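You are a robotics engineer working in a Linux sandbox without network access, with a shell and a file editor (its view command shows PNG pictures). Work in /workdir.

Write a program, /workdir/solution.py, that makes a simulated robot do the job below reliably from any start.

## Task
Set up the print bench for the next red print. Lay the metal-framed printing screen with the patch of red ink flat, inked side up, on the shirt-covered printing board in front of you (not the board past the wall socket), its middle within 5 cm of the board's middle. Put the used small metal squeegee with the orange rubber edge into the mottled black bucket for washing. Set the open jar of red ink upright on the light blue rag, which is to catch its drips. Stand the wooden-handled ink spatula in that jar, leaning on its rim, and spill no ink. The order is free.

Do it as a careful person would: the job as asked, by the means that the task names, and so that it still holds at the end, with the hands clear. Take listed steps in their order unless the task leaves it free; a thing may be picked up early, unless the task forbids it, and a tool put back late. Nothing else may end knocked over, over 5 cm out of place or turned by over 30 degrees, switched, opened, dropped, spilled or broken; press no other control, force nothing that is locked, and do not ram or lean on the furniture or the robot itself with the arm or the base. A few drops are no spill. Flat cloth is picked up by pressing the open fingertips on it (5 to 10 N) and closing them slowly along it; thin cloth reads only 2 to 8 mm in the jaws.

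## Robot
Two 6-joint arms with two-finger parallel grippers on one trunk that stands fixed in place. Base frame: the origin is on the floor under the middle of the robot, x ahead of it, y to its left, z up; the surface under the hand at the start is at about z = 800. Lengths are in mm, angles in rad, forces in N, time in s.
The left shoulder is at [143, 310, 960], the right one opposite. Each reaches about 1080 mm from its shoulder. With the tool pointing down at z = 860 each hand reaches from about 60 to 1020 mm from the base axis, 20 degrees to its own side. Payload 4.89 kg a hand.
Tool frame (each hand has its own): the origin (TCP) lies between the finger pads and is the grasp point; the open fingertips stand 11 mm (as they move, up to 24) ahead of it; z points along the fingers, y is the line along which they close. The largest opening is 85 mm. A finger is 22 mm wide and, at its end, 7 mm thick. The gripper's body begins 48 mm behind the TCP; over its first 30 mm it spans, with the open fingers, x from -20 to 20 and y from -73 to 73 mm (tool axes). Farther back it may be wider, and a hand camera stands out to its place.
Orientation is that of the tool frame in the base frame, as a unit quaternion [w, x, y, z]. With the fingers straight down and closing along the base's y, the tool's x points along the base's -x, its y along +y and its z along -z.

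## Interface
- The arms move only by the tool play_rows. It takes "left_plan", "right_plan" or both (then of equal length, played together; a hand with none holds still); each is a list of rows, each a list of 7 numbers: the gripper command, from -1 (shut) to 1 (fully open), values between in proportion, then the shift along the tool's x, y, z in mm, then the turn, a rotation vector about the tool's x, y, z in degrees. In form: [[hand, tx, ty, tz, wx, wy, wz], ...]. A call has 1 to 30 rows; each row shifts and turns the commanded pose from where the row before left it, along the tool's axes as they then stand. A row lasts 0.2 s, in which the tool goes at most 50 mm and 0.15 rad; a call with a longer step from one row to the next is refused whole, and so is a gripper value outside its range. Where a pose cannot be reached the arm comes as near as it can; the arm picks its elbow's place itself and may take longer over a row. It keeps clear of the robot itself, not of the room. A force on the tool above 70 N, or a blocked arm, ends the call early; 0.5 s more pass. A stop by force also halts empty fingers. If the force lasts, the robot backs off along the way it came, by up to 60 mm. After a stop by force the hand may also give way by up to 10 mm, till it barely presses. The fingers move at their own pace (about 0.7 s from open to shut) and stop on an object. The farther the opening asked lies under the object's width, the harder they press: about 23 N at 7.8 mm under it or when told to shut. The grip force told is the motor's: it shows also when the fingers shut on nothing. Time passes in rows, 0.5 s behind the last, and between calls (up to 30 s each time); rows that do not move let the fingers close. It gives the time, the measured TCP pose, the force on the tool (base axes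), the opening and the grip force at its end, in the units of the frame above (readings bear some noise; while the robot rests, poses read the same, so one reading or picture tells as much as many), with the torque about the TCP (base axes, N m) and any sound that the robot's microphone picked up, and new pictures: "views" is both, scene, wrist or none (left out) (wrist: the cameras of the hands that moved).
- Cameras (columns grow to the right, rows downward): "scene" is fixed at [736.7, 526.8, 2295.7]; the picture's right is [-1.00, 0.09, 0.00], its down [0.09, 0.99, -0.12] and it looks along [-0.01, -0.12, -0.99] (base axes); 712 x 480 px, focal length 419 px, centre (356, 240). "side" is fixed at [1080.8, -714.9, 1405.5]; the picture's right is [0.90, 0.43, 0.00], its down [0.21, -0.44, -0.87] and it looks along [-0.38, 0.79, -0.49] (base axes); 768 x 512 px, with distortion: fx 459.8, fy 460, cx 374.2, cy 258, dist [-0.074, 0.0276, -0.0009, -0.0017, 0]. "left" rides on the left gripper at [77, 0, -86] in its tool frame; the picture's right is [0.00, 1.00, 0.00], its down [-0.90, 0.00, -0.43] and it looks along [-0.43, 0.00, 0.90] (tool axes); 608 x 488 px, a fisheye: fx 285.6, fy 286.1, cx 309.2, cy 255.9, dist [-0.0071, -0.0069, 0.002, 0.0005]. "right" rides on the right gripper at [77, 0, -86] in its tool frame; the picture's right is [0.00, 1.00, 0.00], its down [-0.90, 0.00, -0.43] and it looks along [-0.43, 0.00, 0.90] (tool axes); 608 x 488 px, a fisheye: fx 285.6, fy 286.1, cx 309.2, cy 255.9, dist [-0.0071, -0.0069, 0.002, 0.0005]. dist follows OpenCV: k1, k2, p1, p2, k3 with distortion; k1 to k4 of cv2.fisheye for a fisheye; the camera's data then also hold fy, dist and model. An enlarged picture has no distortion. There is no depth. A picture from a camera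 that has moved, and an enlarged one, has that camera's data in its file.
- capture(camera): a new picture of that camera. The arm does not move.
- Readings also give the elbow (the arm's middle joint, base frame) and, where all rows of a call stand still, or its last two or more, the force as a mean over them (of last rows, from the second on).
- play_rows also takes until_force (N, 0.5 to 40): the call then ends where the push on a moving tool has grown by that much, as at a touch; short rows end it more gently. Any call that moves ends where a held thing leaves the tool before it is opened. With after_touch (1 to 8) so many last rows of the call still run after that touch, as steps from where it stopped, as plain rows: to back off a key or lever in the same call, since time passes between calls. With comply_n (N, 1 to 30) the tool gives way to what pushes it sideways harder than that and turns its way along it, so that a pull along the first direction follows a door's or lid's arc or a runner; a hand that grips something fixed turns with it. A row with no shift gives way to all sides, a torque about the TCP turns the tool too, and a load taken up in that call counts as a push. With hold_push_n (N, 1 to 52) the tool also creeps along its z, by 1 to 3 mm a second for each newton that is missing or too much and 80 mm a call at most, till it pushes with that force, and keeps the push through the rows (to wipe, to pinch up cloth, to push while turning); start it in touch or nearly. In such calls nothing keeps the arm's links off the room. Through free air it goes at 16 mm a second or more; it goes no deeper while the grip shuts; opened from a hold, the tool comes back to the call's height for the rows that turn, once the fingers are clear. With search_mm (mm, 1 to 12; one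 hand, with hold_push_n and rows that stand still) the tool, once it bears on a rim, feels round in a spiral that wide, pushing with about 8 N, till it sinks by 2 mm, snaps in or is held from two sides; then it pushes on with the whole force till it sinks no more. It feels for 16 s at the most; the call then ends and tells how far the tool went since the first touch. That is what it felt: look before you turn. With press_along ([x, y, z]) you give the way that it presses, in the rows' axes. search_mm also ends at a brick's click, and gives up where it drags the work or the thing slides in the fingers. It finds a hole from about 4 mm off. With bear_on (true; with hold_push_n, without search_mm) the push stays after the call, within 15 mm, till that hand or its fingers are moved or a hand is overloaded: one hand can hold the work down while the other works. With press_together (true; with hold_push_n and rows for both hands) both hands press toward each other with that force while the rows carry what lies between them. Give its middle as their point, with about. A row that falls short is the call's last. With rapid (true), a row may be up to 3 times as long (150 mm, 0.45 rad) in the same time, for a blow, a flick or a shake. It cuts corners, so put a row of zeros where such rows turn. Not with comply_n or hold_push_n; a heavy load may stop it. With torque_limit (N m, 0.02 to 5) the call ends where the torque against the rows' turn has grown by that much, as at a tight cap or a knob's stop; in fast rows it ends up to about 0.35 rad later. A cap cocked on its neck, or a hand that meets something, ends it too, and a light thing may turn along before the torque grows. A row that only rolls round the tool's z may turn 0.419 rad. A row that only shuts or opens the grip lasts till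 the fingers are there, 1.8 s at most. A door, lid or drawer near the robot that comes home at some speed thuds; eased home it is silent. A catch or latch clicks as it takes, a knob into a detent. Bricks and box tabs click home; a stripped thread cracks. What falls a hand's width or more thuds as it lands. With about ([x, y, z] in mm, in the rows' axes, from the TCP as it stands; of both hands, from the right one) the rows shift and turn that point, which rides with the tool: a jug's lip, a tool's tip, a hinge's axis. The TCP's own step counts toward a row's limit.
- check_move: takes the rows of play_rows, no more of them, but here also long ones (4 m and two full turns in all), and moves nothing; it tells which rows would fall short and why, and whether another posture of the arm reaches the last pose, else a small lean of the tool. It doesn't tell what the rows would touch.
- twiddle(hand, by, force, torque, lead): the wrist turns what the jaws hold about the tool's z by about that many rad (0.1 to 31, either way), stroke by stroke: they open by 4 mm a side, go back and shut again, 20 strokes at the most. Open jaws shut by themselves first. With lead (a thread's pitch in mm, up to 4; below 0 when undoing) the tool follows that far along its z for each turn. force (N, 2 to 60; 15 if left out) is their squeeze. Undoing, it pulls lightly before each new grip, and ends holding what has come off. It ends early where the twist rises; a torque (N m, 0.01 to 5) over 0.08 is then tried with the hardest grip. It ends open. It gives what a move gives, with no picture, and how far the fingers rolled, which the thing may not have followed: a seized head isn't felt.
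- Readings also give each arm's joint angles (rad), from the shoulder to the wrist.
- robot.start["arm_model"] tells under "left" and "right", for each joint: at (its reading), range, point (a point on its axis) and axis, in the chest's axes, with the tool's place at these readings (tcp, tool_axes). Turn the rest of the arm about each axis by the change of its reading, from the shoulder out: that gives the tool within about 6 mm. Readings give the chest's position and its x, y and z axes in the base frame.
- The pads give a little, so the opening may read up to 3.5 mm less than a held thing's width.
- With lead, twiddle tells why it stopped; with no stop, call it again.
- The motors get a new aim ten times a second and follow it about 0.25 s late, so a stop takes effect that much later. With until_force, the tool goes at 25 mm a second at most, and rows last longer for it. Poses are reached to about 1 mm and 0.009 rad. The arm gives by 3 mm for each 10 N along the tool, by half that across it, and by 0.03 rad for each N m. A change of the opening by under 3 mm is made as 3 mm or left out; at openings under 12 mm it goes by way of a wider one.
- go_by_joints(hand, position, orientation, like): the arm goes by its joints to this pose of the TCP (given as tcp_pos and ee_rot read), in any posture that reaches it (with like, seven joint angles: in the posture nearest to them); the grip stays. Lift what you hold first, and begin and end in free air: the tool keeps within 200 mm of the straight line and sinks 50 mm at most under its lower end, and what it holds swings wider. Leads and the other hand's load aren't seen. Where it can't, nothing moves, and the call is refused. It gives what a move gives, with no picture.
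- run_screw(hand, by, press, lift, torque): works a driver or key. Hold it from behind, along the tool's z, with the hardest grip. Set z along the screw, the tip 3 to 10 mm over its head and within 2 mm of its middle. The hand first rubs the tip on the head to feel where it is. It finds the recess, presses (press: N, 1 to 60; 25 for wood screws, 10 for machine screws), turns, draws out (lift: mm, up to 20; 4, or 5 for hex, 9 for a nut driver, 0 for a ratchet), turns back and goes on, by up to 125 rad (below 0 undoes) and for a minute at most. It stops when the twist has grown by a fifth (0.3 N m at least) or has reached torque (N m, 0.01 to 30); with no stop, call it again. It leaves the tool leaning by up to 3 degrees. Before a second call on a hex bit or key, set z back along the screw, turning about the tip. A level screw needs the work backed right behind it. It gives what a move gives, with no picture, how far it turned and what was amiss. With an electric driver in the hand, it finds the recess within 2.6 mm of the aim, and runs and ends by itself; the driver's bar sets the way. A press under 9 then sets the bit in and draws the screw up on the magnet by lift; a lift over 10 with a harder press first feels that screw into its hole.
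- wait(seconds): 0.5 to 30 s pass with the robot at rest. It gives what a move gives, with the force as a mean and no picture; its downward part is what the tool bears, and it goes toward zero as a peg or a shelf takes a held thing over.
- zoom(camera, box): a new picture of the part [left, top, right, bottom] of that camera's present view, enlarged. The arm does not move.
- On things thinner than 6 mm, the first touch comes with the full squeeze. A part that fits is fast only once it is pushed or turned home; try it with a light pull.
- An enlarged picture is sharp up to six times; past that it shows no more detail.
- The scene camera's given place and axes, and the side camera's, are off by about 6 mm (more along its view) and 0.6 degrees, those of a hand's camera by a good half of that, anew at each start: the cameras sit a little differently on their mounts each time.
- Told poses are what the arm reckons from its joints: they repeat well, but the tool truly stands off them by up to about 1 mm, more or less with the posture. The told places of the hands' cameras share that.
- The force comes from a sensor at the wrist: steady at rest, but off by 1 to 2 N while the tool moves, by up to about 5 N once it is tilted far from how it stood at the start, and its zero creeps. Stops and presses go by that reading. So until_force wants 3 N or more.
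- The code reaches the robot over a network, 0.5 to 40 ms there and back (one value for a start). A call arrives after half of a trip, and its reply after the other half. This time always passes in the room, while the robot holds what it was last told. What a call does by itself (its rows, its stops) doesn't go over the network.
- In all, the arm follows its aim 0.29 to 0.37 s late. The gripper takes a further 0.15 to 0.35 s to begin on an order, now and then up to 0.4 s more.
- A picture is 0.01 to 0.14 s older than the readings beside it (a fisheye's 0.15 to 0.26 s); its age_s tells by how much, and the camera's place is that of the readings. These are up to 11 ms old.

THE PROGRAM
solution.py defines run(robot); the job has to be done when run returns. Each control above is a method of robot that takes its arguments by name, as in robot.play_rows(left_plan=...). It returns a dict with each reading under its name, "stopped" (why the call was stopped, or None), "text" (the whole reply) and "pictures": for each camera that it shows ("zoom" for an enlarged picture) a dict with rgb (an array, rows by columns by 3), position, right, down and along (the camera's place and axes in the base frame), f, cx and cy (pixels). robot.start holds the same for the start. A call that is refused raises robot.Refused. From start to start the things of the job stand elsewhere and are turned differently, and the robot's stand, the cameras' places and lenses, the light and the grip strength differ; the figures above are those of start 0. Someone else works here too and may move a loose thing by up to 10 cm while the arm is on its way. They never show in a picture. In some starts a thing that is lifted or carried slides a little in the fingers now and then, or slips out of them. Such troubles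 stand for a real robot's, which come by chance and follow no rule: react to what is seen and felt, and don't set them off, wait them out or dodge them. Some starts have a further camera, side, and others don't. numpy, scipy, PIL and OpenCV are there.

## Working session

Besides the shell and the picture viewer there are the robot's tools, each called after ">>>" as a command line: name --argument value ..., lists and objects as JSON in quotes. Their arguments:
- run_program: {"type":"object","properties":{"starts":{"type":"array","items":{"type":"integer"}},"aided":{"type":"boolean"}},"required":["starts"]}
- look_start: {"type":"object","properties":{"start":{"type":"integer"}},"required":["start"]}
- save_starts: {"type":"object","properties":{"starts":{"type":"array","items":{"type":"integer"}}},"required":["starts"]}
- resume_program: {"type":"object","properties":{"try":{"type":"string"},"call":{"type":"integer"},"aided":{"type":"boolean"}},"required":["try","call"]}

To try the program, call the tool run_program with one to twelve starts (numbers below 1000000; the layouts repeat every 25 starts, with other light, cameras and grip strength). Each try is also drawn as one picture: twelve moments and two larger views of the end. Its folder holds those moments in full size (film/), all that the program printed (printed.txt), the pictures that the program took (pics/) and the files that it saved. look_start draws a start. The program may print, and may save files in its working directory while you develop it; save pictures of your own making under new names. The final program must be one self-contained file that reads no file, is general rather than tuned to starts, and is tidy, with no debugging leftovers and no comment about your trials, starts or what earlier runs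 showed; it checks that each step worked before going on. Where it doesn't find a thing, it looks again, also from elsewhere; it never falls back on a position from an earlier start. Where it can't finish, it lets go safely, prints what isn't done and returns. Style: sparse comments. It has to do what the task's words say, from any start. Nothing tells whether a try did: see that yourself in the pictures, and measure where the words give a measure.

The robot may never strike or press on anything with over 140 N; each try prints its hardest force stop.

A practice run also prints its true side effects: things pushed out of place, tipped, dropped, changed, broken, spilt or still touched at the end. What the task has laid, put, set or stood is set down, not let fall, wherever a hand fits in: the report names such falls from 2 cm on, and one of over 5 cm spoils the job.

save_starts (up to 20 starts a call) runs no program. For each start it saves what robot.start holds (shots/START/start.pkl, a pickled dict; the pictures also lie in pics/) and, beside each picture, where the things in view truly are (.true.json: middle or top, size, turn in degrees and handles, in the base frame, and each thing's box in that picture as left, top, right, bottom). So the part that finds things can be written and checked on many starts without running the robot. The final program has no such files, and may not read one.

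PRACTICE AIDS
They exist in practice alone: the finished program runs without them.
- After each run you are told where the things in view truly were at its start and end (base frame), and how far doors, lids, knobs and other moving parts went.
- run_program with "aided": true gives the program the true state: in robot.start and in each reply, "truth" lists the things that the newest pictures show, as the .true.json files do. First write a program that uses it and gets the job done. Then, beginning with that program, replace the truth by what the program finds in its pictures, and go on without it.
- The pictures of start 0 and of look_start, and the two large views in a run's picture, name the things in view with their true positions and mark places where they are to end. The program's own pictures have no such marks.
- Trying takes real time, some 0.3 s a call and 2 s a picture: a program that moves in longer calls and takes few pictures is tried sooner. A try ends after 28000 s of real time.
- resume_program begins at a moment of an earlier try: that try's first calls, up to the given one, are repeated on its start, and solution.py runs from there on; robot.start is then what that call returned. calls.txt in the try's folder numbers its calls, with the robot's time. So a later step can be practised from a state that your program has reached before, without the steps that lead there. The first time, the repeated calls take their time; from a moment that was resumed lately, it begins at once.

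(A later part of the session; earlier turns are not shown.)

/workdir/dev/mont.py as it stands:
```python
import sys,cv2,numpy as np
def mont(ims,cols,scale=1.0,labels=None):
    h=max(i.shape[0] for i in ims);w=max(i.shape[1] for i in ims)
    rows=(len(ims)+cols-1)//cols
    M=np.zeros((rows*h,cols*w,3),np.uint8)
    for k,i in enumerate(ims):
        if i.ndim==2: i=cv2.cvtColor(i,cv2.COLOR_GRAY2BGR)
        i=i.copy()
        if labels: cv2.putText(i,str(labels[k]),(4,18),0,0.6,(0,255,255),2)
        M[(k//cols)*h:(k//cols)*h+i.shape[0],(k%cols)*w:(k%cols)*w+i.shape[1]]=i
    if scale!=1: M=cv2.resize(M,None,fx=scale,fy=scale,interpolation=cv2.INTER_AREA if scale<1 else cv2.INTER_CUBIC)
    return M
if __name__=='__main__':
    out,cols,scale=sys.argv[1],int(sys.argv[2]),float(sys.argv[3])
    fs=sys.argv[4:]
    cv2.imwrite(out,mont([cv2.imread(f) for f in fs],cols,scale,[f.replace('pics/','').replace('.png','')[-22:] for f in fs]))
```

View /workdir/dev/m1.png

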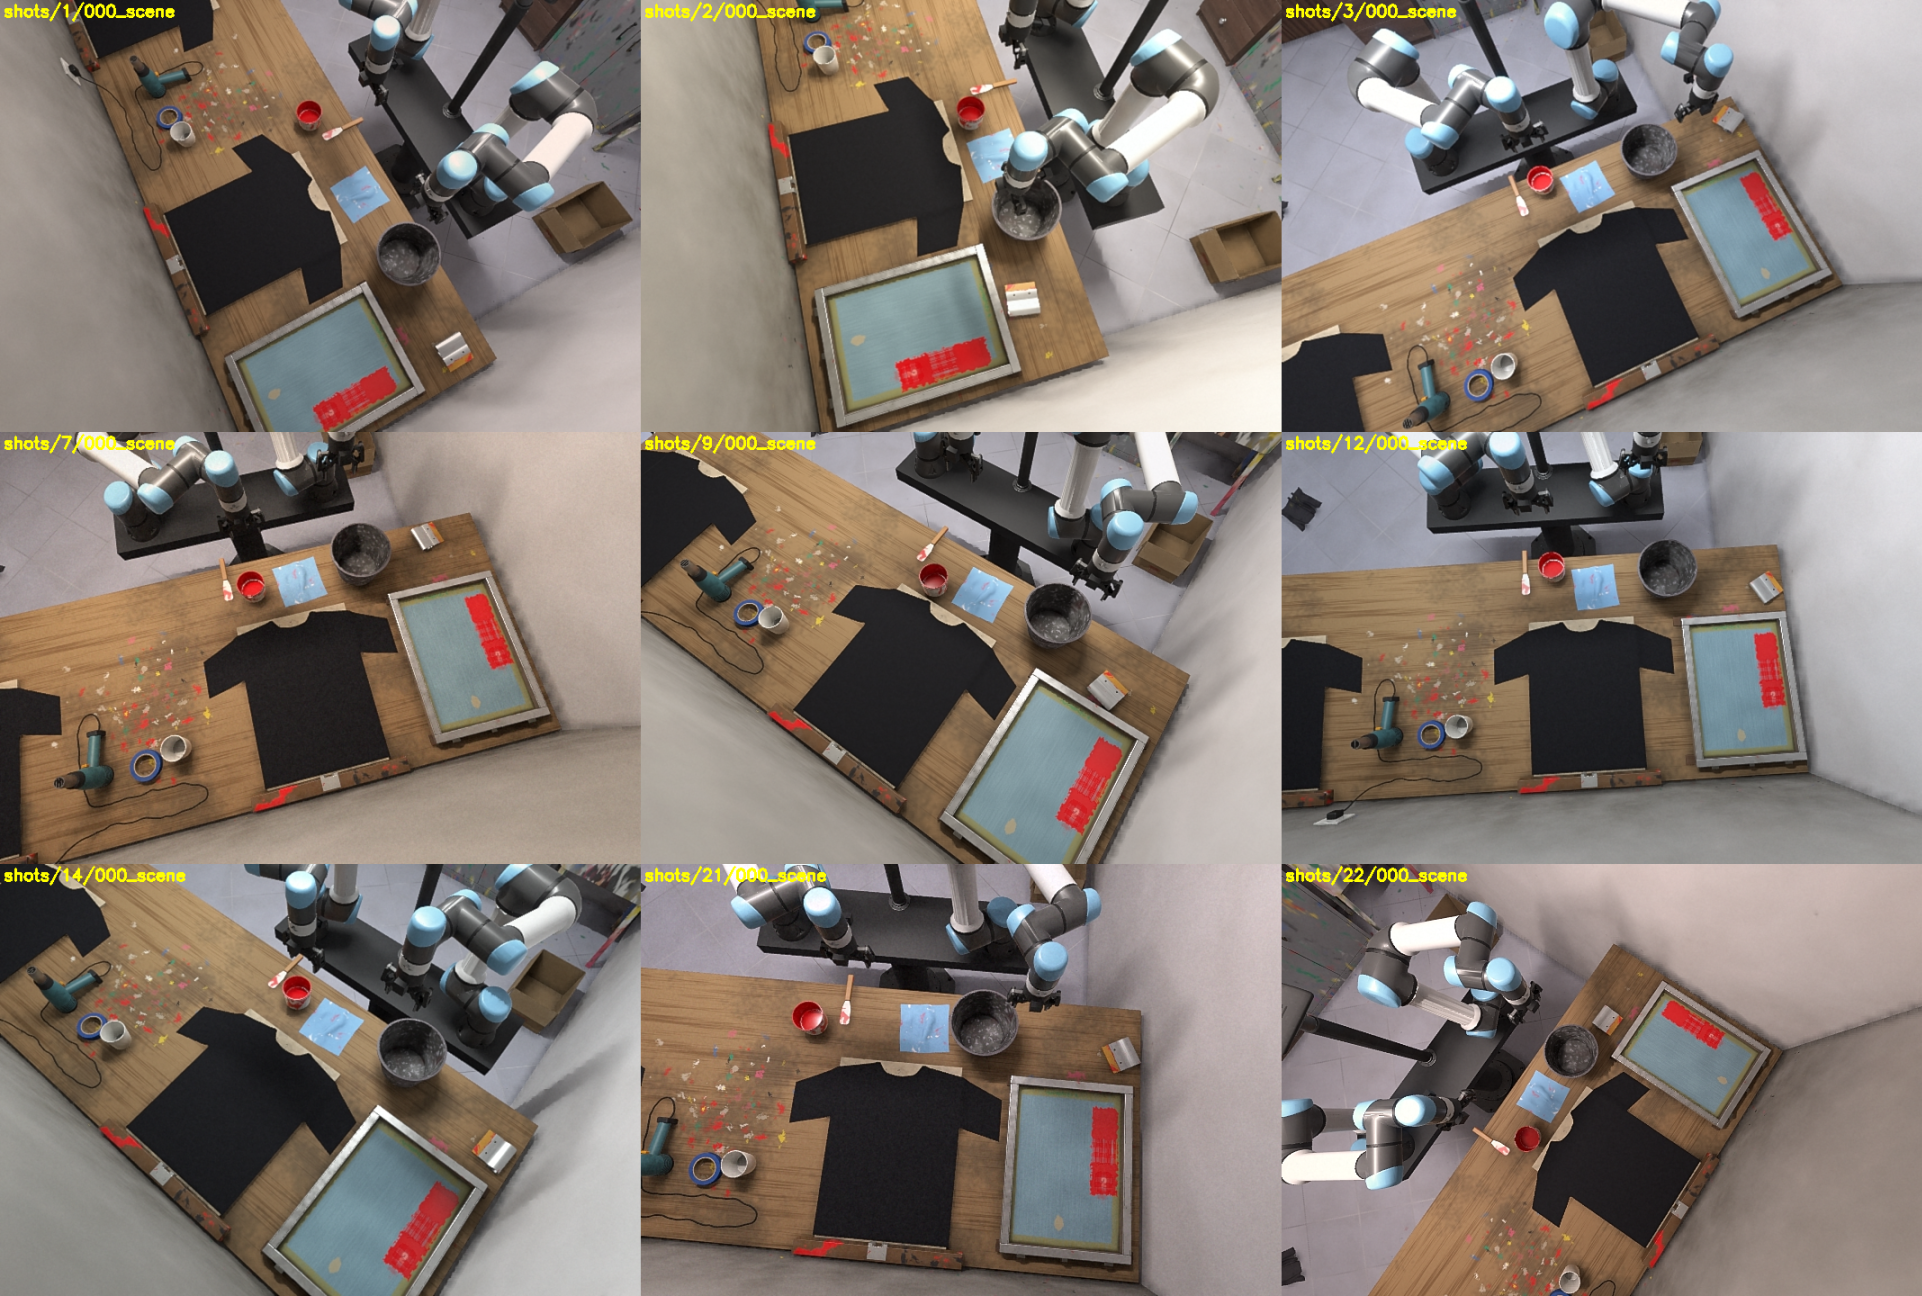

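```bash
cd /workdir; cat > dev/base.py <<'E'
import numpy as np, cv2, json, pickle
from scipy.spatial.transform import Rotation as Rot

def down(yaw=0.0, pitch=0.0, roll=0.0):
    R0 = np.diag([-1.0, 1.0, -1.0])
    return Rot.from_euler('z', yaw, degrees=True).as_matrix() @ R0 @ Rot.from_euler('yx', [pitch, roll], degrees=True).as_matrix()

class Bot:
    def __init__(s, robot):
        s.r = robot; s.last = robot.start
        s.grip = {h: float(np.clip(robot.start[h+'_width']/42.5-1, -1, 1)) if robot.start[h+'_grasp_force'] < 3 else -1.0 for h in ('left','right')}
    def pose(s, h):
        q = s.last[h+'_ee_rot']
        return np.array(s.last[h+'_tcp_pos'], float), Rot.from_quat([*q[1:], q[0]]).as_matrix()
    def rows(s, h, p1, R1, step=40, turn=0.12, n=None, start=None):
        p0, R0 = start or s.pose(h)
        p1 = np.array(p1, float); R1 = R0 if R1 is None else R1
        w = Rot.from_matrix(R0.T @ R1).as_rotvec()
        n = n or max(1, int(np.ceil(max(np.linalg.norm(p1-p0)/step, np.linalg.norm(w)/turn))))
        out = []
        for k in range(n):
            Rk = R0 @ Rot.from_rotvec(w*k/n).as_matrix()
            out.append([s.grip[h], *(Rk.T @ (p1-p0)/n), *np.degrees(w/n)])
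        return [[float(v) for v in r] for r in out]
    def play(s, h, rows, **kw):
        for i in range(0, len(rows), 30):
            s.last = s.r.play_rows(**{h+'_plan': rows[i:i+30]}, **kw)
            if s.last['stopped']:
                print('STOP', s.last['stopped']); break
        return s.last
    def move(s, h, p, R=None, step=40, turn=0.12, **kw):
        return s.play(h, s.rows(h, p, R, step, turn), **kw)
    def setgrip(s, h, width, n=2):
        s.grip[h] = float(np.clip(width/42.5-1, -1, 1))
        return s.play(h, [[s.grip[h],0,0,0,0,0,0]]*n)
    def rep(s, h, tag=''):
        l = s.last
        p,R = s.pose(h)
        print(tag, 't',l['time'], h, l[h+'_tcp_pos'], 'z-axis',R[:,2].round(3), 'F', l[h+'_wrist_force'], 'T', l[h+'_wrist_torque'], 'w', l[h+'_width'], 'g', l[h+'_grasp_force'], 'q', l[h+'_joint angles'])
def truth(rep):
    return {t['name']: t for t in rep.get('truth', [])}
E
cat > dev/e1.py <<'E'
def run(robot):
    b = Bot(robot)
    print({k: v for k, v in robot.start.items() if k not in ('pictures','arm_model','text')})
    robot.zoom(camera='side', box=[400,150,650,270])
    robot.zoom(camera='side', box=[160,220,300,330])
    robot.zoom(camera='scene', box=[200,280,420,450])
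    robot.zoom(camera='scene', box=[430,350,510,420])
    robot.zoom(camera='scene', box=[400,90,490,160])
    r = b.move('left', [450,896,1000], down(0), views='wrist'); b.rep('left'); print(r['text'])
    robot.zoom(camera='left', box=[200,60,420,280])
    r = b.move('left', [400,896,900], down(0,0), views='wrist'); b.rep('left')
    r = b.move('left', [500,850,1000], down(0,0), views='none'); b.rep('left')
    r = b.move('left', [620,780,950], down(0), views='wrist'); b.rep('left')
    r = b.move('left', [620,850,880], down(0,-35), views='wrist'); b.rep('left')
    r = b.move('left', [700,600,1100], down(0,0)); b.rep('left')
    r = b.move('left', [900,560,950], down(90), views='wrist'); b.rep('left')
    r = b.move('right', [420,-100,950], down(0), views='wrist'); b.rep('right')
    r = b.move('right', [380,-170,900], down(90,-20), views='wrist'); b.rep('right')
E
cat dev/base.py dev/e1.py > solution.py
```

```text
(no output)
```

>>> run_program --starts '[0]' --aided true

```text
start 0: the program ran to its end; ended at 23 s after 15 calls; force stops 0; side effects: none; picture: runs/003_start0/film.png
truly, at the start (base frame, mm): inking screen middle [931.0, 780.0, 827.0], turned -90.0 degrees; left platen top [928.0, 140.0, 812.0], turned -90.0 degrees; small squeegee middle [372.0, 896.0, 810.0], turned 149.0 degrees; small bucket middle [388.0, 639.0, 880.0], turned 86.0 degrees; red ink jar middle [366.0, 10.0, 843.0], turned 26.0 degrees; wiping rag middle [450.0, 211.0, 802.0], its own corners [[345.0, 298.0, 800.0], [360.0, 107.0, 800.0], [551.0, 126.0, 800.0], [535.0, 315.0, 800.0]], 96% lying open; ink spatula middle [363.0, -100.0, 808.0], turned 0.0 degrees; red jar top [366.0, 10.0, 804.0], turned 26.0 degrees
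truly, at the end (base frame, mm): inking screen middle [931.0, 780.0, 827.0], turned -90.0 degrees; left platen top [928.0, 140.0, 812.0], turned -90.0 degrees; small squeegee middle [372.0, 896.0, 810.0], turned 149.0 degrees; small bucket middle [388.0, 639.0, 880.0], turned 86.0 degrees; red ink jar middle [366.0, 10.0, 843.0], turned 26.0 degrees; wiping rag middle [450.0, 211.0, 802.0], its own corners [[345.0, 298.0, 800.0], [360.0, 107.0, 800.0], [551.0, 126.0, 800.0], [535.0, 315.0, 800.0]], 96% lying open; ink spatula middle [363.0, -100.0, 808.0], turned 0.0 degrees; red jar top [366.0, 10.0, 804.0], turned 26.0 degrees; black shirt middle [907.0, 140.0, 811.0], its own corners [[1241.0, -100.0, 814.0], [1241.0, 380.0, 813.0], [705.0, 531.0, 801.0], [705.0, -251.0, 801.0]], 100% lying open
 -100.0, 808.0], 'size': [206.0, 38.0, 16.0], 'yaw': 0.0, 'tilt': 0, 'foot_top_z': [800.0, 816.0]}, {'name': 'red jar', 'top': [366.0, 10.0, 804.0], 'size': [71.0, 71.0], 'yaw': 26.0}]}
 t 3.4 left [450.5, 896.8, 999.5] z-axis [ 0.002 -0.002 -1.   ] F [-0.4, -0.3, -0.6] T [0.04, -0.06, 0.02] w 85.2 g 0.1 q [-1.105, 0.311, 0.0, 1.58, 1.888, 1.569, -1.103]
time: 3.4
left_tcp_pos: [450.5, 896.8, 999.5]
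left_ee_rot: [0.001, -0.001, 1.0, -0.001]
left_wrist_force: [-0.4, -0.3, -0.6]
left_wrist_torque: [0.04, -0.06, 0.02]
left_width: 85.2
left_grasp_force: 0.1
left_joint angles: [-1.105, 0.311, 0.0, 1.58, 1.888, 1.569, -1.103]
left_elbow: [124.9, 533.0, 1365.1]
right_tcp_pos: [473.5, 7.8, 1176.2]
right_ee_rot: [0.001, -0.002, 1.0, 0.0]
right_wrist_force: [0.0, 0.0, -0.1]
right_wrist_torque: [0.0, -0.01, -0.01]
right_width: 85.2
right_grasp_force: 0.1
right_joint angles: [0.576, 0.213, 0.0, 1.25, 1.464, 1.571, 0.572]
right_elbow: [131.1, -365.1, 1375.0]
left joints allow a turn about the tool's z of: [1.92, -4.014]
chest position: [0.1, -0.2, 960.0]
chest axes: [[1.0, 0.0, 0.0], [0.0, 1.0, 0.0], [0.0, 0.0, 1.0]]
 t 4.8 left [399.5, 895.7, 901.0] z-axis [ 0.004  0.    -1.   ] F [-0.5, -0.1, -0.3] T [0.01, -0.06, 0.02] w 85.2 g 0.0 q [-1.183, 0.342, 0.0, 1.819, 2.161, 1.569, -1.182]
 t 6.3 left [501.0, 849.2, 998.6] z-axis [-0.008  0.002 -1.   ] F [-1.0, -0.3, -0.2] T [0.05, -0.14, 0.01] w 85.2 g 0.0 q [-0.988, 0.311, 0.0, 1.581, 1.888, 1.58, -0.995]
 t 8.7 left [619.0, 781.1, 949.9] z-axis [ 0.    -0.002 -1.   ] F [-0.2, 0.0, -0.3] T [-0.01, -0.02, 0.0] w 85.2 g 0.0 q [-0.777, 0.461, 0.0, 1.497, 1.957, 1.571, -0.777]
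 t 11.4 left [621.2, 850.1, 880.7] z-axis [ 0.572  0.002 -0.82 ] F [0.3, 0.3, 0.0] T [-0.05, 0.02, 0.01] w 85.2 g 0.1 q [-1.018, 0.541, 0.0, 1.824, 2.717, 1.063, -0.927]
 t 14.0 left [699.4, 598.5, 1099.4] z-axis [ 0.004  0.006 -1.   ] F [-0.9, -0.4, -0.4] T [0.05, -0.11, 0.01] w 85.2 g 0.0 q [-0.475, 0.379, 0.0, 1.227, 1.611, 1.574, -0.469]
 t 17.4 left [900.5, 558.9, 949.9] z-axis [ 0.001 -0.004 -1.   ] F [-0.4, -0.1, -0.5] T [0.01, -0.06, 0.02] w 85.2 g 0.0 q [-0.323, 0.963, 0.0, 0.634, 1.597, 1.566, 1.243]
 t 19.6 right [419.8, -100.4, 950.3] z-axis [ 0.002  0.002 -1.   ] F [-0.3, 0.6, 0.1] T [-0.11, -0.04, 0.02] w 85.2 g 0.1 q [0.443, 0.047, 0.0, 2.037, 2.086, 1.571, 0.442]
 t 23.1 right [379.2, -169.7, 899.7] z-axis [ 0.004  0.343 -0.94 ] F [-1.1, 0.4, -0.3] T [-0.01, -0.14, -0.05] w 85.2 g 0.1 q [0.103, -0.145, 0.0, 2.431, 2.327, 1.223, -1.457]
```

```bash
cd /workdir; ls runs/003_start0 runs/003_start0/pics; cat runs/003_start0/calls.txt | cut -c1-200; python3 -c "
import cv2,glob
for f in sorted(glob.glob('runs/003_start0/pics/*.png')): print(f,cv2.imread(f).shape)"; cat runs/003_start0/pics/*zoom*.json | head -c 1500
```

```text
runs/003_start0:
calls.txt
film
film.png
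pics
printed.txt
solution.py

runs/003_start0/pics:
000_left.json
000_left.png
000_right.json
000_right.png
000_scene.json
000_scene.png
000_side.json
000_side.png
001_zoom.json
001_zoom.png
002_zoom.json
002_zoom.png
003_zoom.json
003_zoom.png
004_zoom.json
004_zoom.png
005_zoom.json
005_zoom.png
006_left.json
006_left.png
007_zoom.json
007_zoom.png
008_left.json
008_left.png
011_left.json
011_left.png
012_left.json
012_left.png
015_left.json
015_left.png
017_right.json
017_right.png
018_right.json
018_right.png
1 0.1 s zoom
2 0.1 s zoom
3 0.2 s zoom
4 0.2 s zoom
5 0.3 s zoom
6 3.4 s play_rows
7 3.5 s zoom
8 4.8 s play_rows
9 6.3 s play_rows
10 8.7 s play_rows
11 11.4 s play_rows
12 14.0 s play_rows
13 17.4 s play_rows
14 19.6 s play_rows
15 23.1 s play_rows
runs/003_start0/pics/000_left.png (488, 608, 3)
runs/003_start0/pics/000_right.png (488, 608, 3)
runs/003_start0/pics/000_scene.png (480, 712, 3)
runs/003_start0/pics/000_side.png (512, 768, 3)
runs/003_start0/pics/001_zoom.png (512, 768, 3)
runs/003_start0/pics/002_zoom.png (512, 768, 3)
runs/003_start0/pics/003_zoom.png (480, 712, 3)
runs/003_start0/pics/004_zoom.png (480, 712, 3)
runs/003_start0/pics/005_zoom.png (480, 712, 3)
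runs/003_start0/pics/006_left.png (488, 608, 3)
runs/003_start0/pics/007_zoom.png (608, 608, 3)
runs/003_start0/pics/008_left.png (488, 608, 3)
runs/003_start0/pics/011_left.png (488, 608, 3)
runs/003_start0/pics/012_left.png (488, 608, 3)
runs/003_start0/pics/015_left.png (488, 608, 3)
runs/003_start0/pics/017_right.png (488, 608, 3)
runs/003_start0/pics/018_right.png (488, 608, 3)
{"position": [1080.8, -714.9, 1405.5], "right": [0.9015, 0.4329, 0.0], "down": [0.2109, -0.4393, -0.8732], "along": [-0.378, 0.7872, -0.4873], "f": 1366.1, "cx": -76.9, "cy": 402.2, "age_s": 0.074}{"position": [1080.8, -714.9, 1405.5], "right": [0.9015, 0.4329, 0.0], "down": [0.2109, -0.4393, -0.8732], "along": [-0.378, 0.7872, -0.4873], "f": 2110.4, "cx": 1053.2, "cy": 176.1, "age_s": 0.068}{"position": [736.7, 526.8, 2295.7], "right": [-0.9963, 0.0861, 0.0], "down": [0.0854, 0.989, -0.121], "along": [-0.0104, -0.1205, -0.9927], "f": 1182.5, "cx": 485.9, "cy": -112.9, "age_s": 0.066}{"position": [736.7, 526.8, 2295.7], "right": [-0.9963, 0.0861, 0.0], "down": [0.0854, 0.989, -0.121], "along": [-0.0104, -0.1205, -0.9927], "f": 2871.8, "cx": -425.7, "cy": -754.3, "age_s": 0.06}{"position": [736.7, 526.8, 2295.7], "right": [-0.9963, 0.0861, 0.0], "down": [0.0854, 0.989, -0.121], "along": [-0.0104, -0.1205, -0.9927], "f": 2871.8, "cx": -254.3, "cy": 1028.6, "age_s": 0.053}{"position": [373.6, 897.0, 1085.3], "right": [-0.0018, 1.0, -0.0008], "down": [0.9009, 0.002, 0.434], "along": [0.434, 0.0001, -0.9009], "f": 613.3, "cx": 301.4, "cy": 547.0, "age_s": 0.221}
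```

```bash
cd /workdir; P=runs/003_start0/pics; python3 dev/mont.py dev/m1.png 3 0.85 $P/00{1,2,3,4,5,7}_zoom.png; python3 dev/mont.py dev/m2.png 3 1 $P/{008,011,012,015}_left.png $P/01{7,8}_right.png
```

```text
(no output)
```

View /workdir/dev/m1.png

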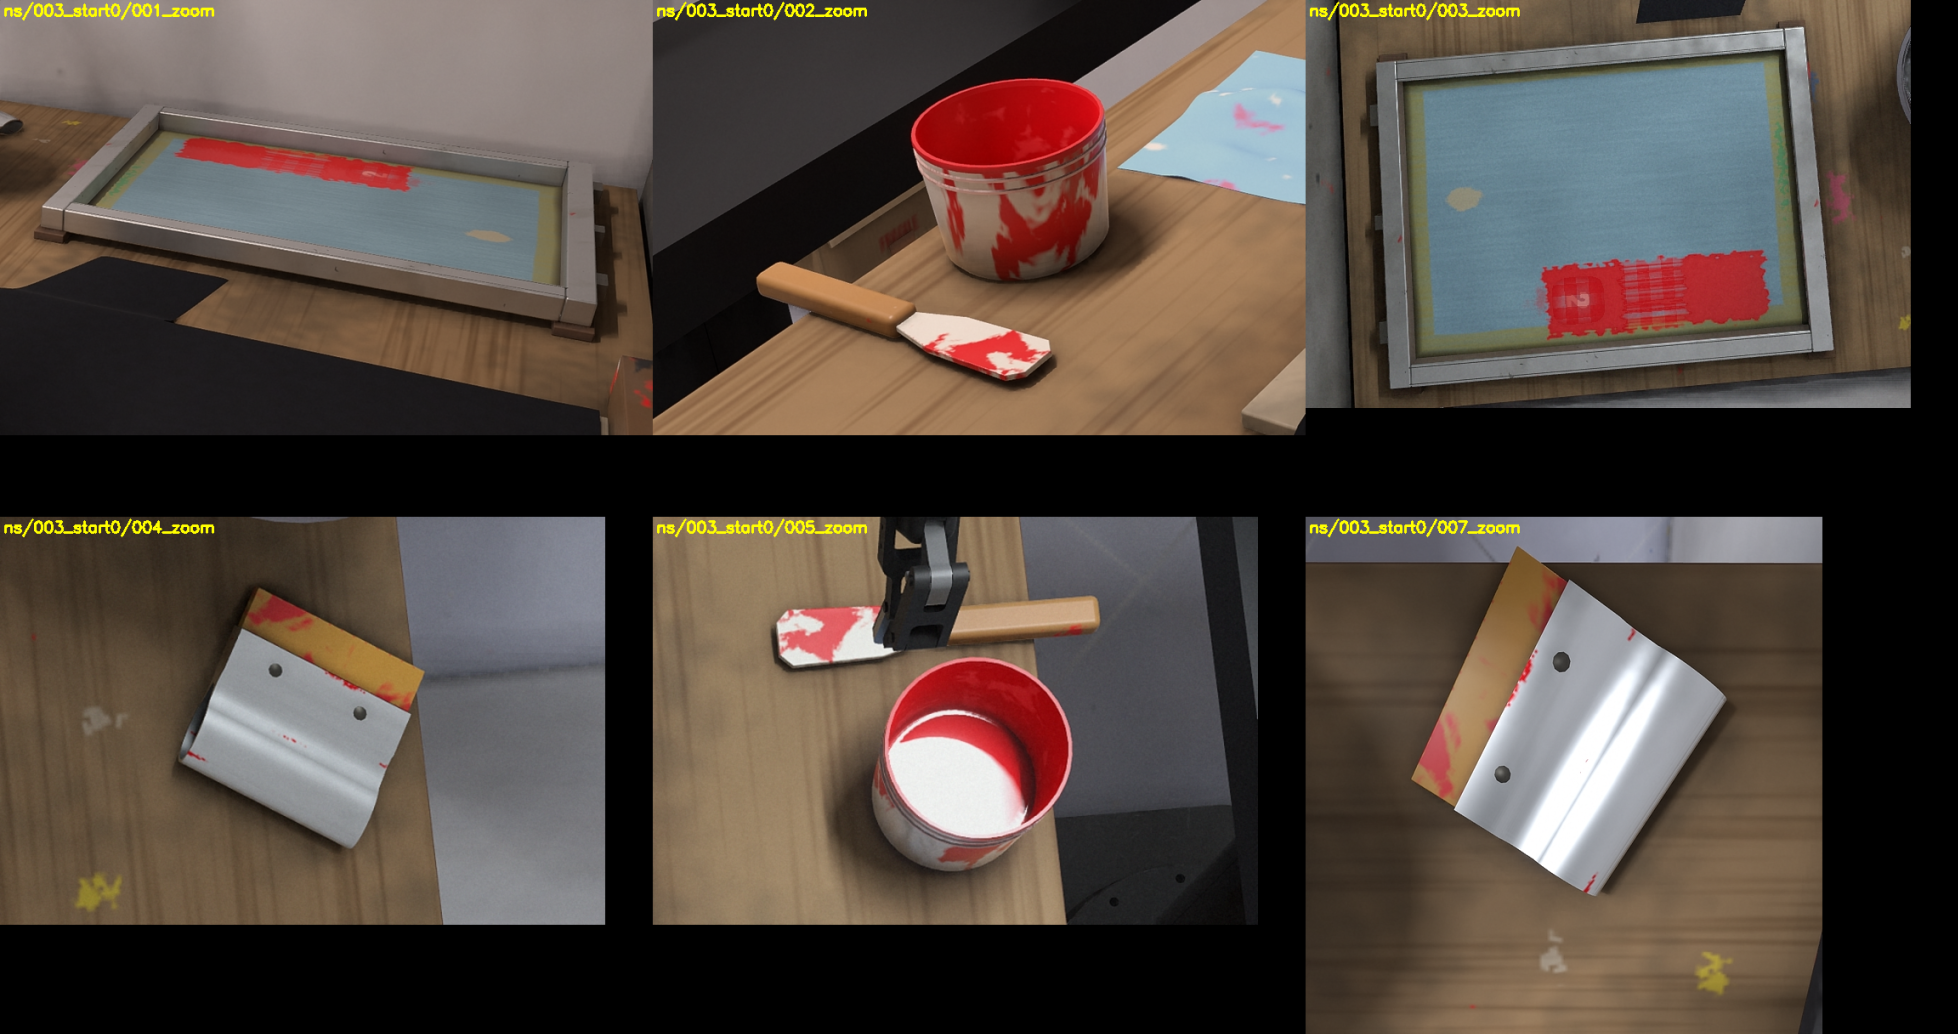

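View /workdir/dev/m2.png

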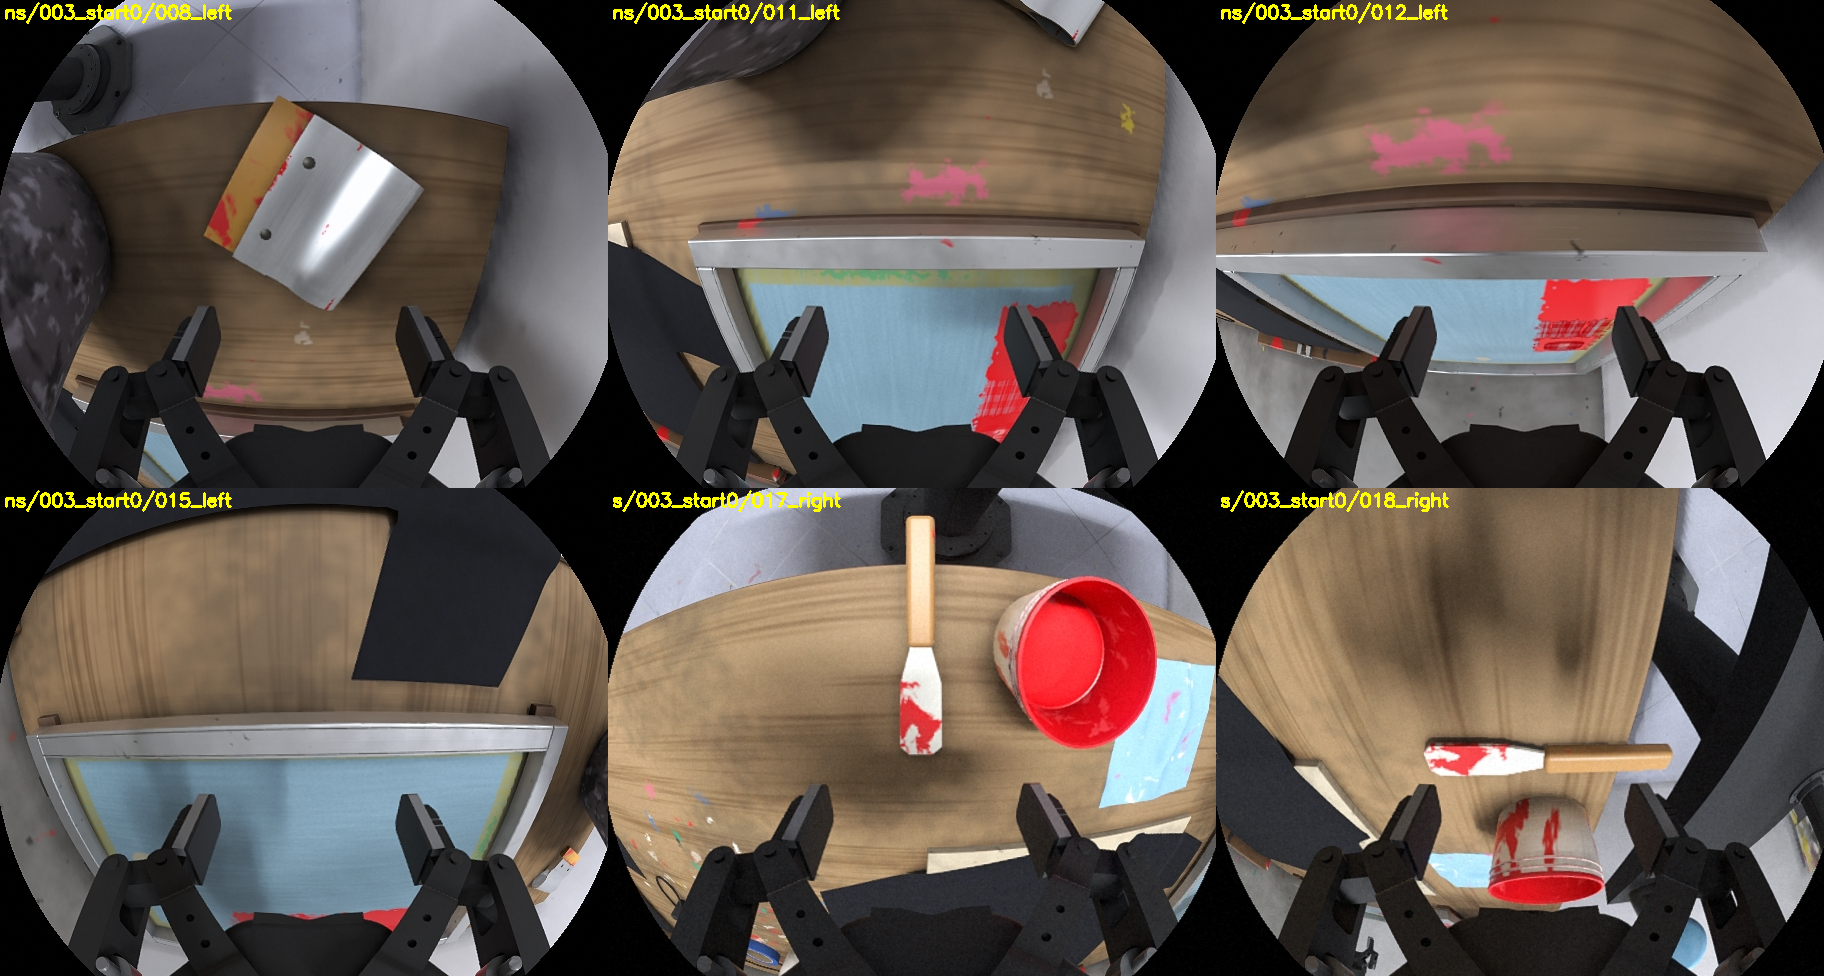

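```bash
cd /workdir; cat > dev/e2.py <<'E'
def proj(pic, P):
    d = np.array(P,float)-pic['position']
    x,y,z = d@pic['right'], d@pic['down'], d@pic['along']
    if pic.get('model')=='fisheye':
        r=np.hypot(x,y); th=np.arctan2(r,z); k=pic['dist']
        td=th*(1+k[0]*th**2+k[1]*th**4+k[2]*th**6+k[3]*th**8)
        return np.array([pic['cx']+pic['f']*td*x/r, pic['cy']+pic['fy']*td*y/r])
    return np.array([pic['cx']+pic['f']*x/z, pic['cy']+pic['f']*y/z])
def zoomat(robot, cam, pic, P, half):
    u,v = proj(pic,P)
    H,W=pic['rgb'].shape[:2]
    return robot.zoom(camera=cam, box=[int(max(0,u-half)),int(max(0,v-half)),int(min(W,u+half)),int(min(H,v+half))])
def run(robot):
    b = Bot(robot)
    T = truth(robot.start)
    c = np.array(T['small squeegee']['centre'])
    b.move('left', [c[0]-60,c[1],1050], down(0))
    r=b.move('left', [c[0]+30,c[1],930], down(0), views='wrist'); b.rep('left')
    zoomat(robot,'left',r['pictures']['left'],c,110)
    b.move('left', [c[0]-70,c[1],930], down(0,-55))
    r=b.move('left', [c[0]-70,c[1],850], down(0,-55), views='wrist'); b.rep('left')
    zoomat(robot,'left',r['pictures']['left'],c-[55,0,0],140)
    b.move('left', [c[0]-70,c[1],930], down(0,-55))
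    b.move('left', [c[0],c[1]-50,1050], down(0))
    s = np.array(T['inking screen']['centre'])
    g = s+[-301,0,0]
    b.move('left', [g[0],g[1],950], down(90)); b.setgrip('left',60)
    b.move('left', [g[0],g[1],838], down(90), step=20); b.rep('left')
    b.setgrip('left',0,3); b.rep('left')
    for k in range(6):
        b.play('left', [[-1,0,0,-4,0,0,0]]+[[-1,0,0,0,0,0,0]]*3); b.rep('left', 'lift%d'%k)
        print(truth(b.last).get('inking screen'))
    robot.zoom(camera='side', box=[300,100,700,366])
    b.play('left', [[-1,0,0,4,0,0,0]]*6); b.rep('left')
    b.setgrip('left',60); b.rep('left')
    b.move('left', [g[0],g[1],950], down(90))
    g = s+[0,-210,0]
    b.move('left', [g[0],g[1],950], down(0))
    b.move('left', [g[0],g[1],838], down(0), step=20); b.rep('left')
    b.setgrip('left',0,3); b.rep('left')
    for k in range(8):
        b.play('left', [[-1,0,0,-5,0,0,0]]+[[-1,0,0,0,0,0,0]]*3, views='wrist' if k in (3,7) else 'none'); b.rep('left', 'lift%d'%k)
        print(truth(b.last).get('inking screen'))
    robot.zoom(camera='side', box=[300,100,700,366])
E
cat dev/base.py dev/e2.py > solution.py
```

```text
(no output)
```

>>> run_program --starts '[1]' --aided true

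```text
start 1: the program ran to its end; ended at 52 s after 34 calls; force stops 0; side effects: none; picture: runs/004_start1/film.png
truly, at the start (base frame, mm): inking screen middle [981.0, 730.0, 827.0], turned -90.0 degrees; left platen top [978.0, 90.0, 812.0], turned -90.0 degrees; small squeegee middle [488.0, 897.0, 810.0], turned 1.0 degrees; small bucket middle [488.0, 487.0, 880.0], turned 67.0 degrees; red ink jar middle [531.0, -256.0, 843.0], turned -164.0 degrees; wiping rag middle [500.0, 161.0, 802.0], its own corners [[395.0, 248.0, 800.0], [410.0, 57.0, 800.0], [601.0, 76.0, 800.0], [585.0, 265.0, 800.0]], 96% lying open; ink spatula middle [413.0, -150.0, 808.0], turned 0.0 degrees; red jar top [531.0, -256.0, 804.0], turned -164.0 degrees
truly, at the end (base frame, mm): inking screen middle [981.0, 730.0, 827.0], turned -90.0 degrees; left platen top [978.0, 90.0, 812.0], turned -90.0 degrees; small squeegee middle [488.0, 897.0, 810.0], turned 1.0 degrees; small bucket middle [488.0, 487.0, 880.0], turned 67.0 degrees; red ink jar middle [531.0, -256.0, 843.0], turned -164.0 degrees; wiping rag middle [500.0, 161.0, 802.0], its own corners [[395.0, 248.0, 800.0], [410.0, 57.0, 800.0], [601.0, 76.0, 800.0], [585.0, 265.0, 800.0]], 96% lying open; ink spatula middle [413.0, -150.0, 808.0], turned 0.0 degrees; red jar top [531.0, -256.0, 804.0], turned -164.0 degrees; black shirt middle [957.0, 90.0, 811.0], its own corners [[1290.0, -150.0, 814.0], [1291.0, 330.0, 813.0], [755.0, 481.0, 801.0], [755.0, -301.0, 801.0]], 100% lying open
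, 'handles': [[680.0, 731.0, 830.0], [975.0, 940.0, 830.0], [1270.0, 730.0, 830.0]]}
lift2 t 44.9 left [963.9, 527.8, 892.1] z-axis [ 0.008 -0.002 -1.   ] F [-0.5, 0.3, 0.2] T [-0.07, -0.07, 0.0] w 0.0 g 31.5 q [-0.267, 1.347, 0.0, 0.021, 1.375, 1.569, -0.208]
{'name': 'inking screen', 'centre': [981.0, 730.0, 827.0], 'size': [450.0, 632.0, 30.0], 'yaw': -90.0, 'tilt': 0, 'foot_top_z': [812.0, 842.0], 'handles': [[680.0, 731.0, 830.0], [975.0, 940.0, 830.0], [1270.0, 730.0, 830.0]]}
lift3 t 46.4 left [963.4, 527.6, 896.4] z-axis [ 0.01  0.   -1.  ] F [-0.2, -0.1, -0.4] T [0.01, -0.06, 0.0] w 0.0 g 31.0 q [-0.267, 1.342, 0.0, 0.021, 1.372, 1.567, -0.208]
{'name': 'inking screen', 'centre': [981.0, 730.0, 827.0], 'size': [450.0, 632.0, 30.0], 'yaw': -90.0, 'tilt': 0, 'foot_top_z': [812.0, 842.0], 'handles': [[680.0, 731.0, 830.0], [975.0, 940.0, 830.0], [1270.0, 730.0, 830.0]]}
lift4 t 47.2 left [963.4, 527.6, 896.4] z-axis [ 0.01  0.   -1.  ] F [-0.4, 0.0, -0.2] T [0.01, -0.08, 0.0] w 0.0 g 31.5 q [-0.267, 1.342, 0.0, 0.019, 1.372, 1.567, -0.208]
{'name': 'inking screen', 'centre': [981.0, 730.0, 827.0], 'size': [450.0, 632.0, 30.0], 'yaw': -90.0, 'tilt': 0, 'foot_top_z': [812.0, 842.0], 'handles': [[680.0, 731.0, 830.0], [975.0, 940.0, 830.0], [1270.0, 730.0, 830.0]]}
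lift5 t 48.6 left [963.3, 527.9, 901.0] z-axis [ 0.012  0.    -1.   ] F [-0.8, 0.0, -0.5] T [-0.01, -0.1, -0.01] w 0.0 g 31.8 q [-0.267, 1.337, 0.0, 0.021, 1.37, 1.567, -0.208]
{'name': 'inking screen', 'centre': [981.0, 730.0, 827.0], 'size': [450.0, 632.0, 30.0], 'yaw': -90.0, 'tilt': 0, 'foot_top_z': [812.0, 842.0], 'handles': [[680.0, 731.0, 830.0], [975.0, 940.0, 830.0], [1270.0, 730.0, 830.0]]}
lift6 t 50.1 left [962.4, 527.4, 906.3] z-axis [ 0.014  0.    -1.   ] F [-0.7, 1.6, -0.4] T [-0.23, -0.13, -0.01] w 0.0 g 31.3 q [-0.267, 1.33, 0.0, 0.019, 1.365, 1.567, -0.208]
{'name': 'inking screen', 'centre': [981.0, 730.0, 827.0], 'size': [450.0, 632.0, 30.0], 'yaw': -90.0, 'tilt': 0, 'foot_top_z': [812.0, 842.0], 'handles': [[680.0, 731.0, 830.0], [975.0, 940.0, 830.0], [1270.0, 730.0, 830.0]]}
lift7 t 51.6 left [961.7, 527.6, 911.4] z-axis [ 0.016  0.    -1.   ] F [-1.3, 0.5, -0.4] T [-0.07, -0.2, 0.0] w 0.0 g 31.8 q [-0.267, 1.325, 0.0, 0.019, 1.36, 1.567, -0.208]
{'name': 'inking screen', 'centre': [981.0, 730.0, 827.0], 'size': [450.0, 632.0, 30.0], 'yaw': -90.0, 'tilt': 0, 'foot_top_z': [812.0, 842.0], 'handles': [[680.0, 731.0, 830.0], [975.0, 940.0, 830.0], [1270.0, 730.0, 830.0]]}
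```

```bash
cd /workdir; cut -c1-230 runs/004_start1/printed.txt | sed "s/'name': 'inking screen', //; s/'size.*30.0\], //" | head -42; ls runs/004_start1/pics/*.png; P=runs/004_start1/pics; python3 dev/mont.py dev/m1.png 3 1 $(ls $P/*zoom.png | head -3)
```

```text
 t 4.8 left [518.8, 896.6, 929.2] z-axis [-0.002  0.004 -1.   ] F [0.2, 0.4, 0.2] T [-0.08, 0.01, -0.01] w 85.1 g 0.0 q [-1.007, 0.473, 0.0, 1.541, 2.014, 1.574, -1.007]
 t 8.4 left [419.0, 896.4, 849.7] z-axis [ 0.819  0.003 -0.573] F [-3.0, 2.1, -5.3] T [-0.18, -0.89, -0.25] w 85.1 g 0.0 q [-1.515, 0.513, 0.0, 2.162, 2.758, 0.611, -1.468]
 t 18.6 left [679.7, 729.4, 838.8] z-axis [-0.     0.003 -1.   ] F [-0.9, 1.3, 0.0] T [-0.19, -0.13, 0.0] w 60.3 g 0.1 q [-0.658, 0.642, 0.0, 1.522, 2.166, 1.573, 0.916]
 t 20.3 left [680.0, 729.1, 838.9] z-axis [ 0.007 -0.001 -1.   ] F [0.7, -0.3, 3.9] T [-0.13, 0.43, 0.01] w 30.0 g 38.9 q [-0.66, 0.641, 0.0, 1.525, 2.171, 1.566, 0.913]
lift0 t 21.7 left [679.9, 729.0, 840.3] z-axis [ 0.004 -0.001 -1.   ] F [-1.2, -0.6, -4.8] T [0.09, -0.18, 0.06] w 30.0 g 38.9 q [-0.658, 0.641, 0.0, 1.522, 2.162, 1.567, 0.913]
{'centre': [981.0, 730.0, 828.0], 'yaw': -90.0, 'tilt': 0, 'foot_top_z': [812.0, 843.0], 'handles': [[680.0, 730.0, 831.0], [975.0, 940.0, 831.0], [1270.0, 730.0, 830.0]]}
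lift1 t 23.1 left [680.0, 729.3, 844.2] z-axis [-0.001 -0.001 -1.   ] F [-0.4, -0.5, -5.0] T [0.23, 0.12, 0.02] w 30.0 g 39.0 q [-0.658, 0.637, 0.0, 1.515, 2.149, 1.571, 0.915]
{'centre': [981.0, 730.0, 830.0], 'yaw': -90.0, 'tilt': 1, 'foot_top_z': [812.0, 847.0], 'handles': [[680.0, 730.0, 835.0], [975.0, 940.0, 833.0], [1270.0, 730.0, 830.0]]}
lift2 t 24.5 left [680.0, 729.3, 848.4] z-axis [-0.007 -0.004 -1.   ] F [0.6, -0.4, -5.8] T [-0.03, 0.3, 0.03] w 30.0 g 38.4 q [-0.656, 0.634, 0.0, 1.506, 2.133, 1.573, 0.915]
{'centre': [981.0, 730.0, 832.0], 'yaw': -90.0, 'tilt': 1, 'foot_top_z': [811.0, 852.0], 'handles': [[680.0, 730.0, 839.0], [975.0, 940.0, 835.0], [1270.0, 730.0, 830.0]]}
lift3 t 25.9 left [679.9, 729.2, 851.5] z-axis [-0.01  -0.004 -1.   ] F [0.6, 0.0, -5.4] T [0.03, 0.44, 0.03] w 30.0 g 38.4 q [-0.656, 0.63, 0.0, 1.501, 2.121, 1.576, 0.916]
{'centre': [981.0, 730.0, 833.0], 'yaw': -90.0, 'tilt': 1, 'foot_top_z': [811.0, 855.0], 'handles': [[680.0, 730.0, 843.0], [975.0, 940.0, 836.0], [1270.0, 730.0, 830.0]]}
lift4 t 27.2 left [679.5, 729.1, 855.4] z-axis [-0.016 -0.004 -1.   ] F [0.2, -0.8, -6.2] T [0.14, 0.62, 0.01] w 30.0 g 39.0 q [-0.654, 0.627, 0.0, 1.496, 2.108, 1.578, 0.916]
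{'centre': [980.0, 730.0, 835.0], 'yaw': -90.0, 'tilt': 2, 'foot_top_z': [811.0, 859.0], 'handles': [[679.0, 730.0, 846.0], [974.0, 940.0, 838.0], [1269.0, 730.0, 830.0]]}
lift5 t 28.6 left [679.5, 730.1, 860.1] z-axis [-0.018 -0.001 -1.   ] F [-0.7, 0.5, -5.7] T [0.08, 0.6, 0.01] w 30.0 g 38.4 q [-0.654, 0.621, 0.0, 1.489, 2.094, 1.58, 0.915]
{'centre': [980.0, 730.0, 837.0], 'yaw': -90.0, 'tilt': 2, 'foot_top_z': [811.0, 864.0], 'handles': [[679.0, 731.0, 851.0], [974.0, 940.0, 841.0], [1269.0, 730.0, 830.0]]}
 t 30.4 left [679.3, 730.1, 839.0] z-axis [ 0.01  -0.001 -1.   ] F [-2.0, 0.7, -3.3] T [-0.06, -0.41, -0.08] w 30.0 g 38.9 q [-0.661, 0.639, 0.0, 1.531, 2.176, 1.562, 0.909]
 t 32.0 left [679.6, 729.5, 837.9] z-axis [ 0.003 -0.006 -1.   ] F [-0.9, 0.8, 0.7] T [-0.11, -0.13, -0.01] w 60.7 g 0.0 q [-0.66, 0.642, 0.0, 1.524, 2.166, 1.566, 0.911]
 t 38.2 left [965.6, 527.0, 879.7] z-axis [ 0.006  0.    -1.   ] F [-0.6, 0.9, -0.1] T [-0.14, -0.09, 0.0] w 60.7 g 0.1 q [-0.265, 1.363, 0.0, 0.021, 1.389, 1.569, -0.208]
 t 40.4 left [966.3, 527.9, 877.5] z-axis [ 0.006 -0.002 -1.   ] F [-0.6, 1.1, 0.3] T [-0.14, -0.1, -0.01] w 0.0 g 32.0 q [-0.267, 1.361, 0.0, 0.03, 1.396, 1.569, -0.208]
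lift0 t 41.8 left [965.0, 527.4, 882.0] z-axis [ 0.006 -0.002 -1.   ] F [-0.3, 1.1, -0.1] T [-0.16, -0.05, -0.01] w 0.0 g 31.0 q [-0.267, 1.339, 0.0, 0.063, 1.407, 1.569, -0.208]
{'centre': [981.0, 730.0, 827.0], [1270.0, 730.0, 830.0]]}
lift1 t 43.3 left [964.8, 527.4, 887.0] z-axis [ 0.008 -0.002 -1.   ] F [0.1, -0.1, 0.3] T [0.0, 0.0, -0.01] w 0.0 g 31.6 q [-0.267, 1.353, 0.0, 0.023, 1.382, 1.569, -0.208]
{'centre': [981.0, 730.0, 827.0], [1270.0, 730.0, 830.0]]}
lift2 t 44.9 left [963.9, 527.8, 892.1] z-axis [ 0.008 -0.002 -1.   ] F [-0.5, 0.3, 0.2] T [-0.07, -0.07, 0.0] w 0.0 g 31.5 q [-0.267, 1.347, 0.0, 0.021, 1.375, 1.569, -0.208]
{'centre': [981.0, 730.0, 827.0], [1270.0, 730.0, 830.0]]}
lift3 t 46.4 left [963.4, 527.6, 896.4] z-axis [ 0.01  0.   -1.  ] F [-0.2, -0.1, -0.4] T [0.01, -0.06, 0.0] w 0.0 g 31.0 q [-0.267, 1.342, 0.0, 0.021, 1.372, 1.567, -0.208]
{'centre': [981.0, 730.0, 827.0], [1270.0, 730.0, 830.0]]}
lift4 t 47.2 left [963.4, 527.6, 896.4] z-axis [ 0.01  0.   -1.  ] F [-0.4, 0.0, -0.2] T [0.01, -0.08, 0.0] w 0.0 g 31.5 q [-0.267, 1.342, 0.0, 0.019, 1.372, 1.567, -0.208]
{'centre': [981.0, 730.0, 827.0], [1270.0, 730.0, 830.0]]}
lift5 t 48.6 left [963.3, 527.9, 901.0] z-axis [ 0.012  0.    -1.   ] F [-0.8, 0.0, -0.5] T [-0.01, -0.1, -0.01] w 0.0 g 31.8 q [-0.267, 1.337, 0.0, 0.021, 1.37, 1.567, -0.208]
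{'centre': [981.0, 730.0, 827.0], [1270.0, 730.0, 830.0]]}
lift6 t 50.1 left [962.4, 527.4, 906.3] z-axis [ 0.014  0.    -1.   ] F [-0.7, 1.6, -0.4] T [-0.23, -0.13, -0.01] w 0.0 g 31.3 q [-0.267, 1.33, 0.0, 0.019, 1.365, 1.567, -0.208]
{'centre': [981.0, 730.0, 827.0], [1270.0, 730.0, 830.0]]}
lift7 t 51.6 left [961.7, 527.6, 911.4] z-axis [ 0.016  0.    -1.   ] F [-1.3, 0.5, -0.4] T [-0.07, -0.2, 0.0] w 0.0 g 31.8 q [-0.267, 1.325, 0.0, 0.019, 1.36, 1.567, -0.208]
{'centre': [981.0, 730.0, 827.0], [1270.0, 730.0, 830.0]]}
runs/004_start1/pics/000_left.png
runs/004_start1/pics/000_right.png
runs/004_start1/pics/000_scene.png
runs/004_start1/pics/000_side.png
runs/004_start1/pics/002_left.png
runs/004_start1/pics/003_zoom.png
runs/004_start1/pics/006_left.png
runs/004_start1/pics/007_zoom.png
runs/004_start1/pics/023_zoom.png
runs/004_start1/pics/035_left.png
runs/004_start1/pics/040_left.png
runs/004_start1/pics/042_zoom.png
```

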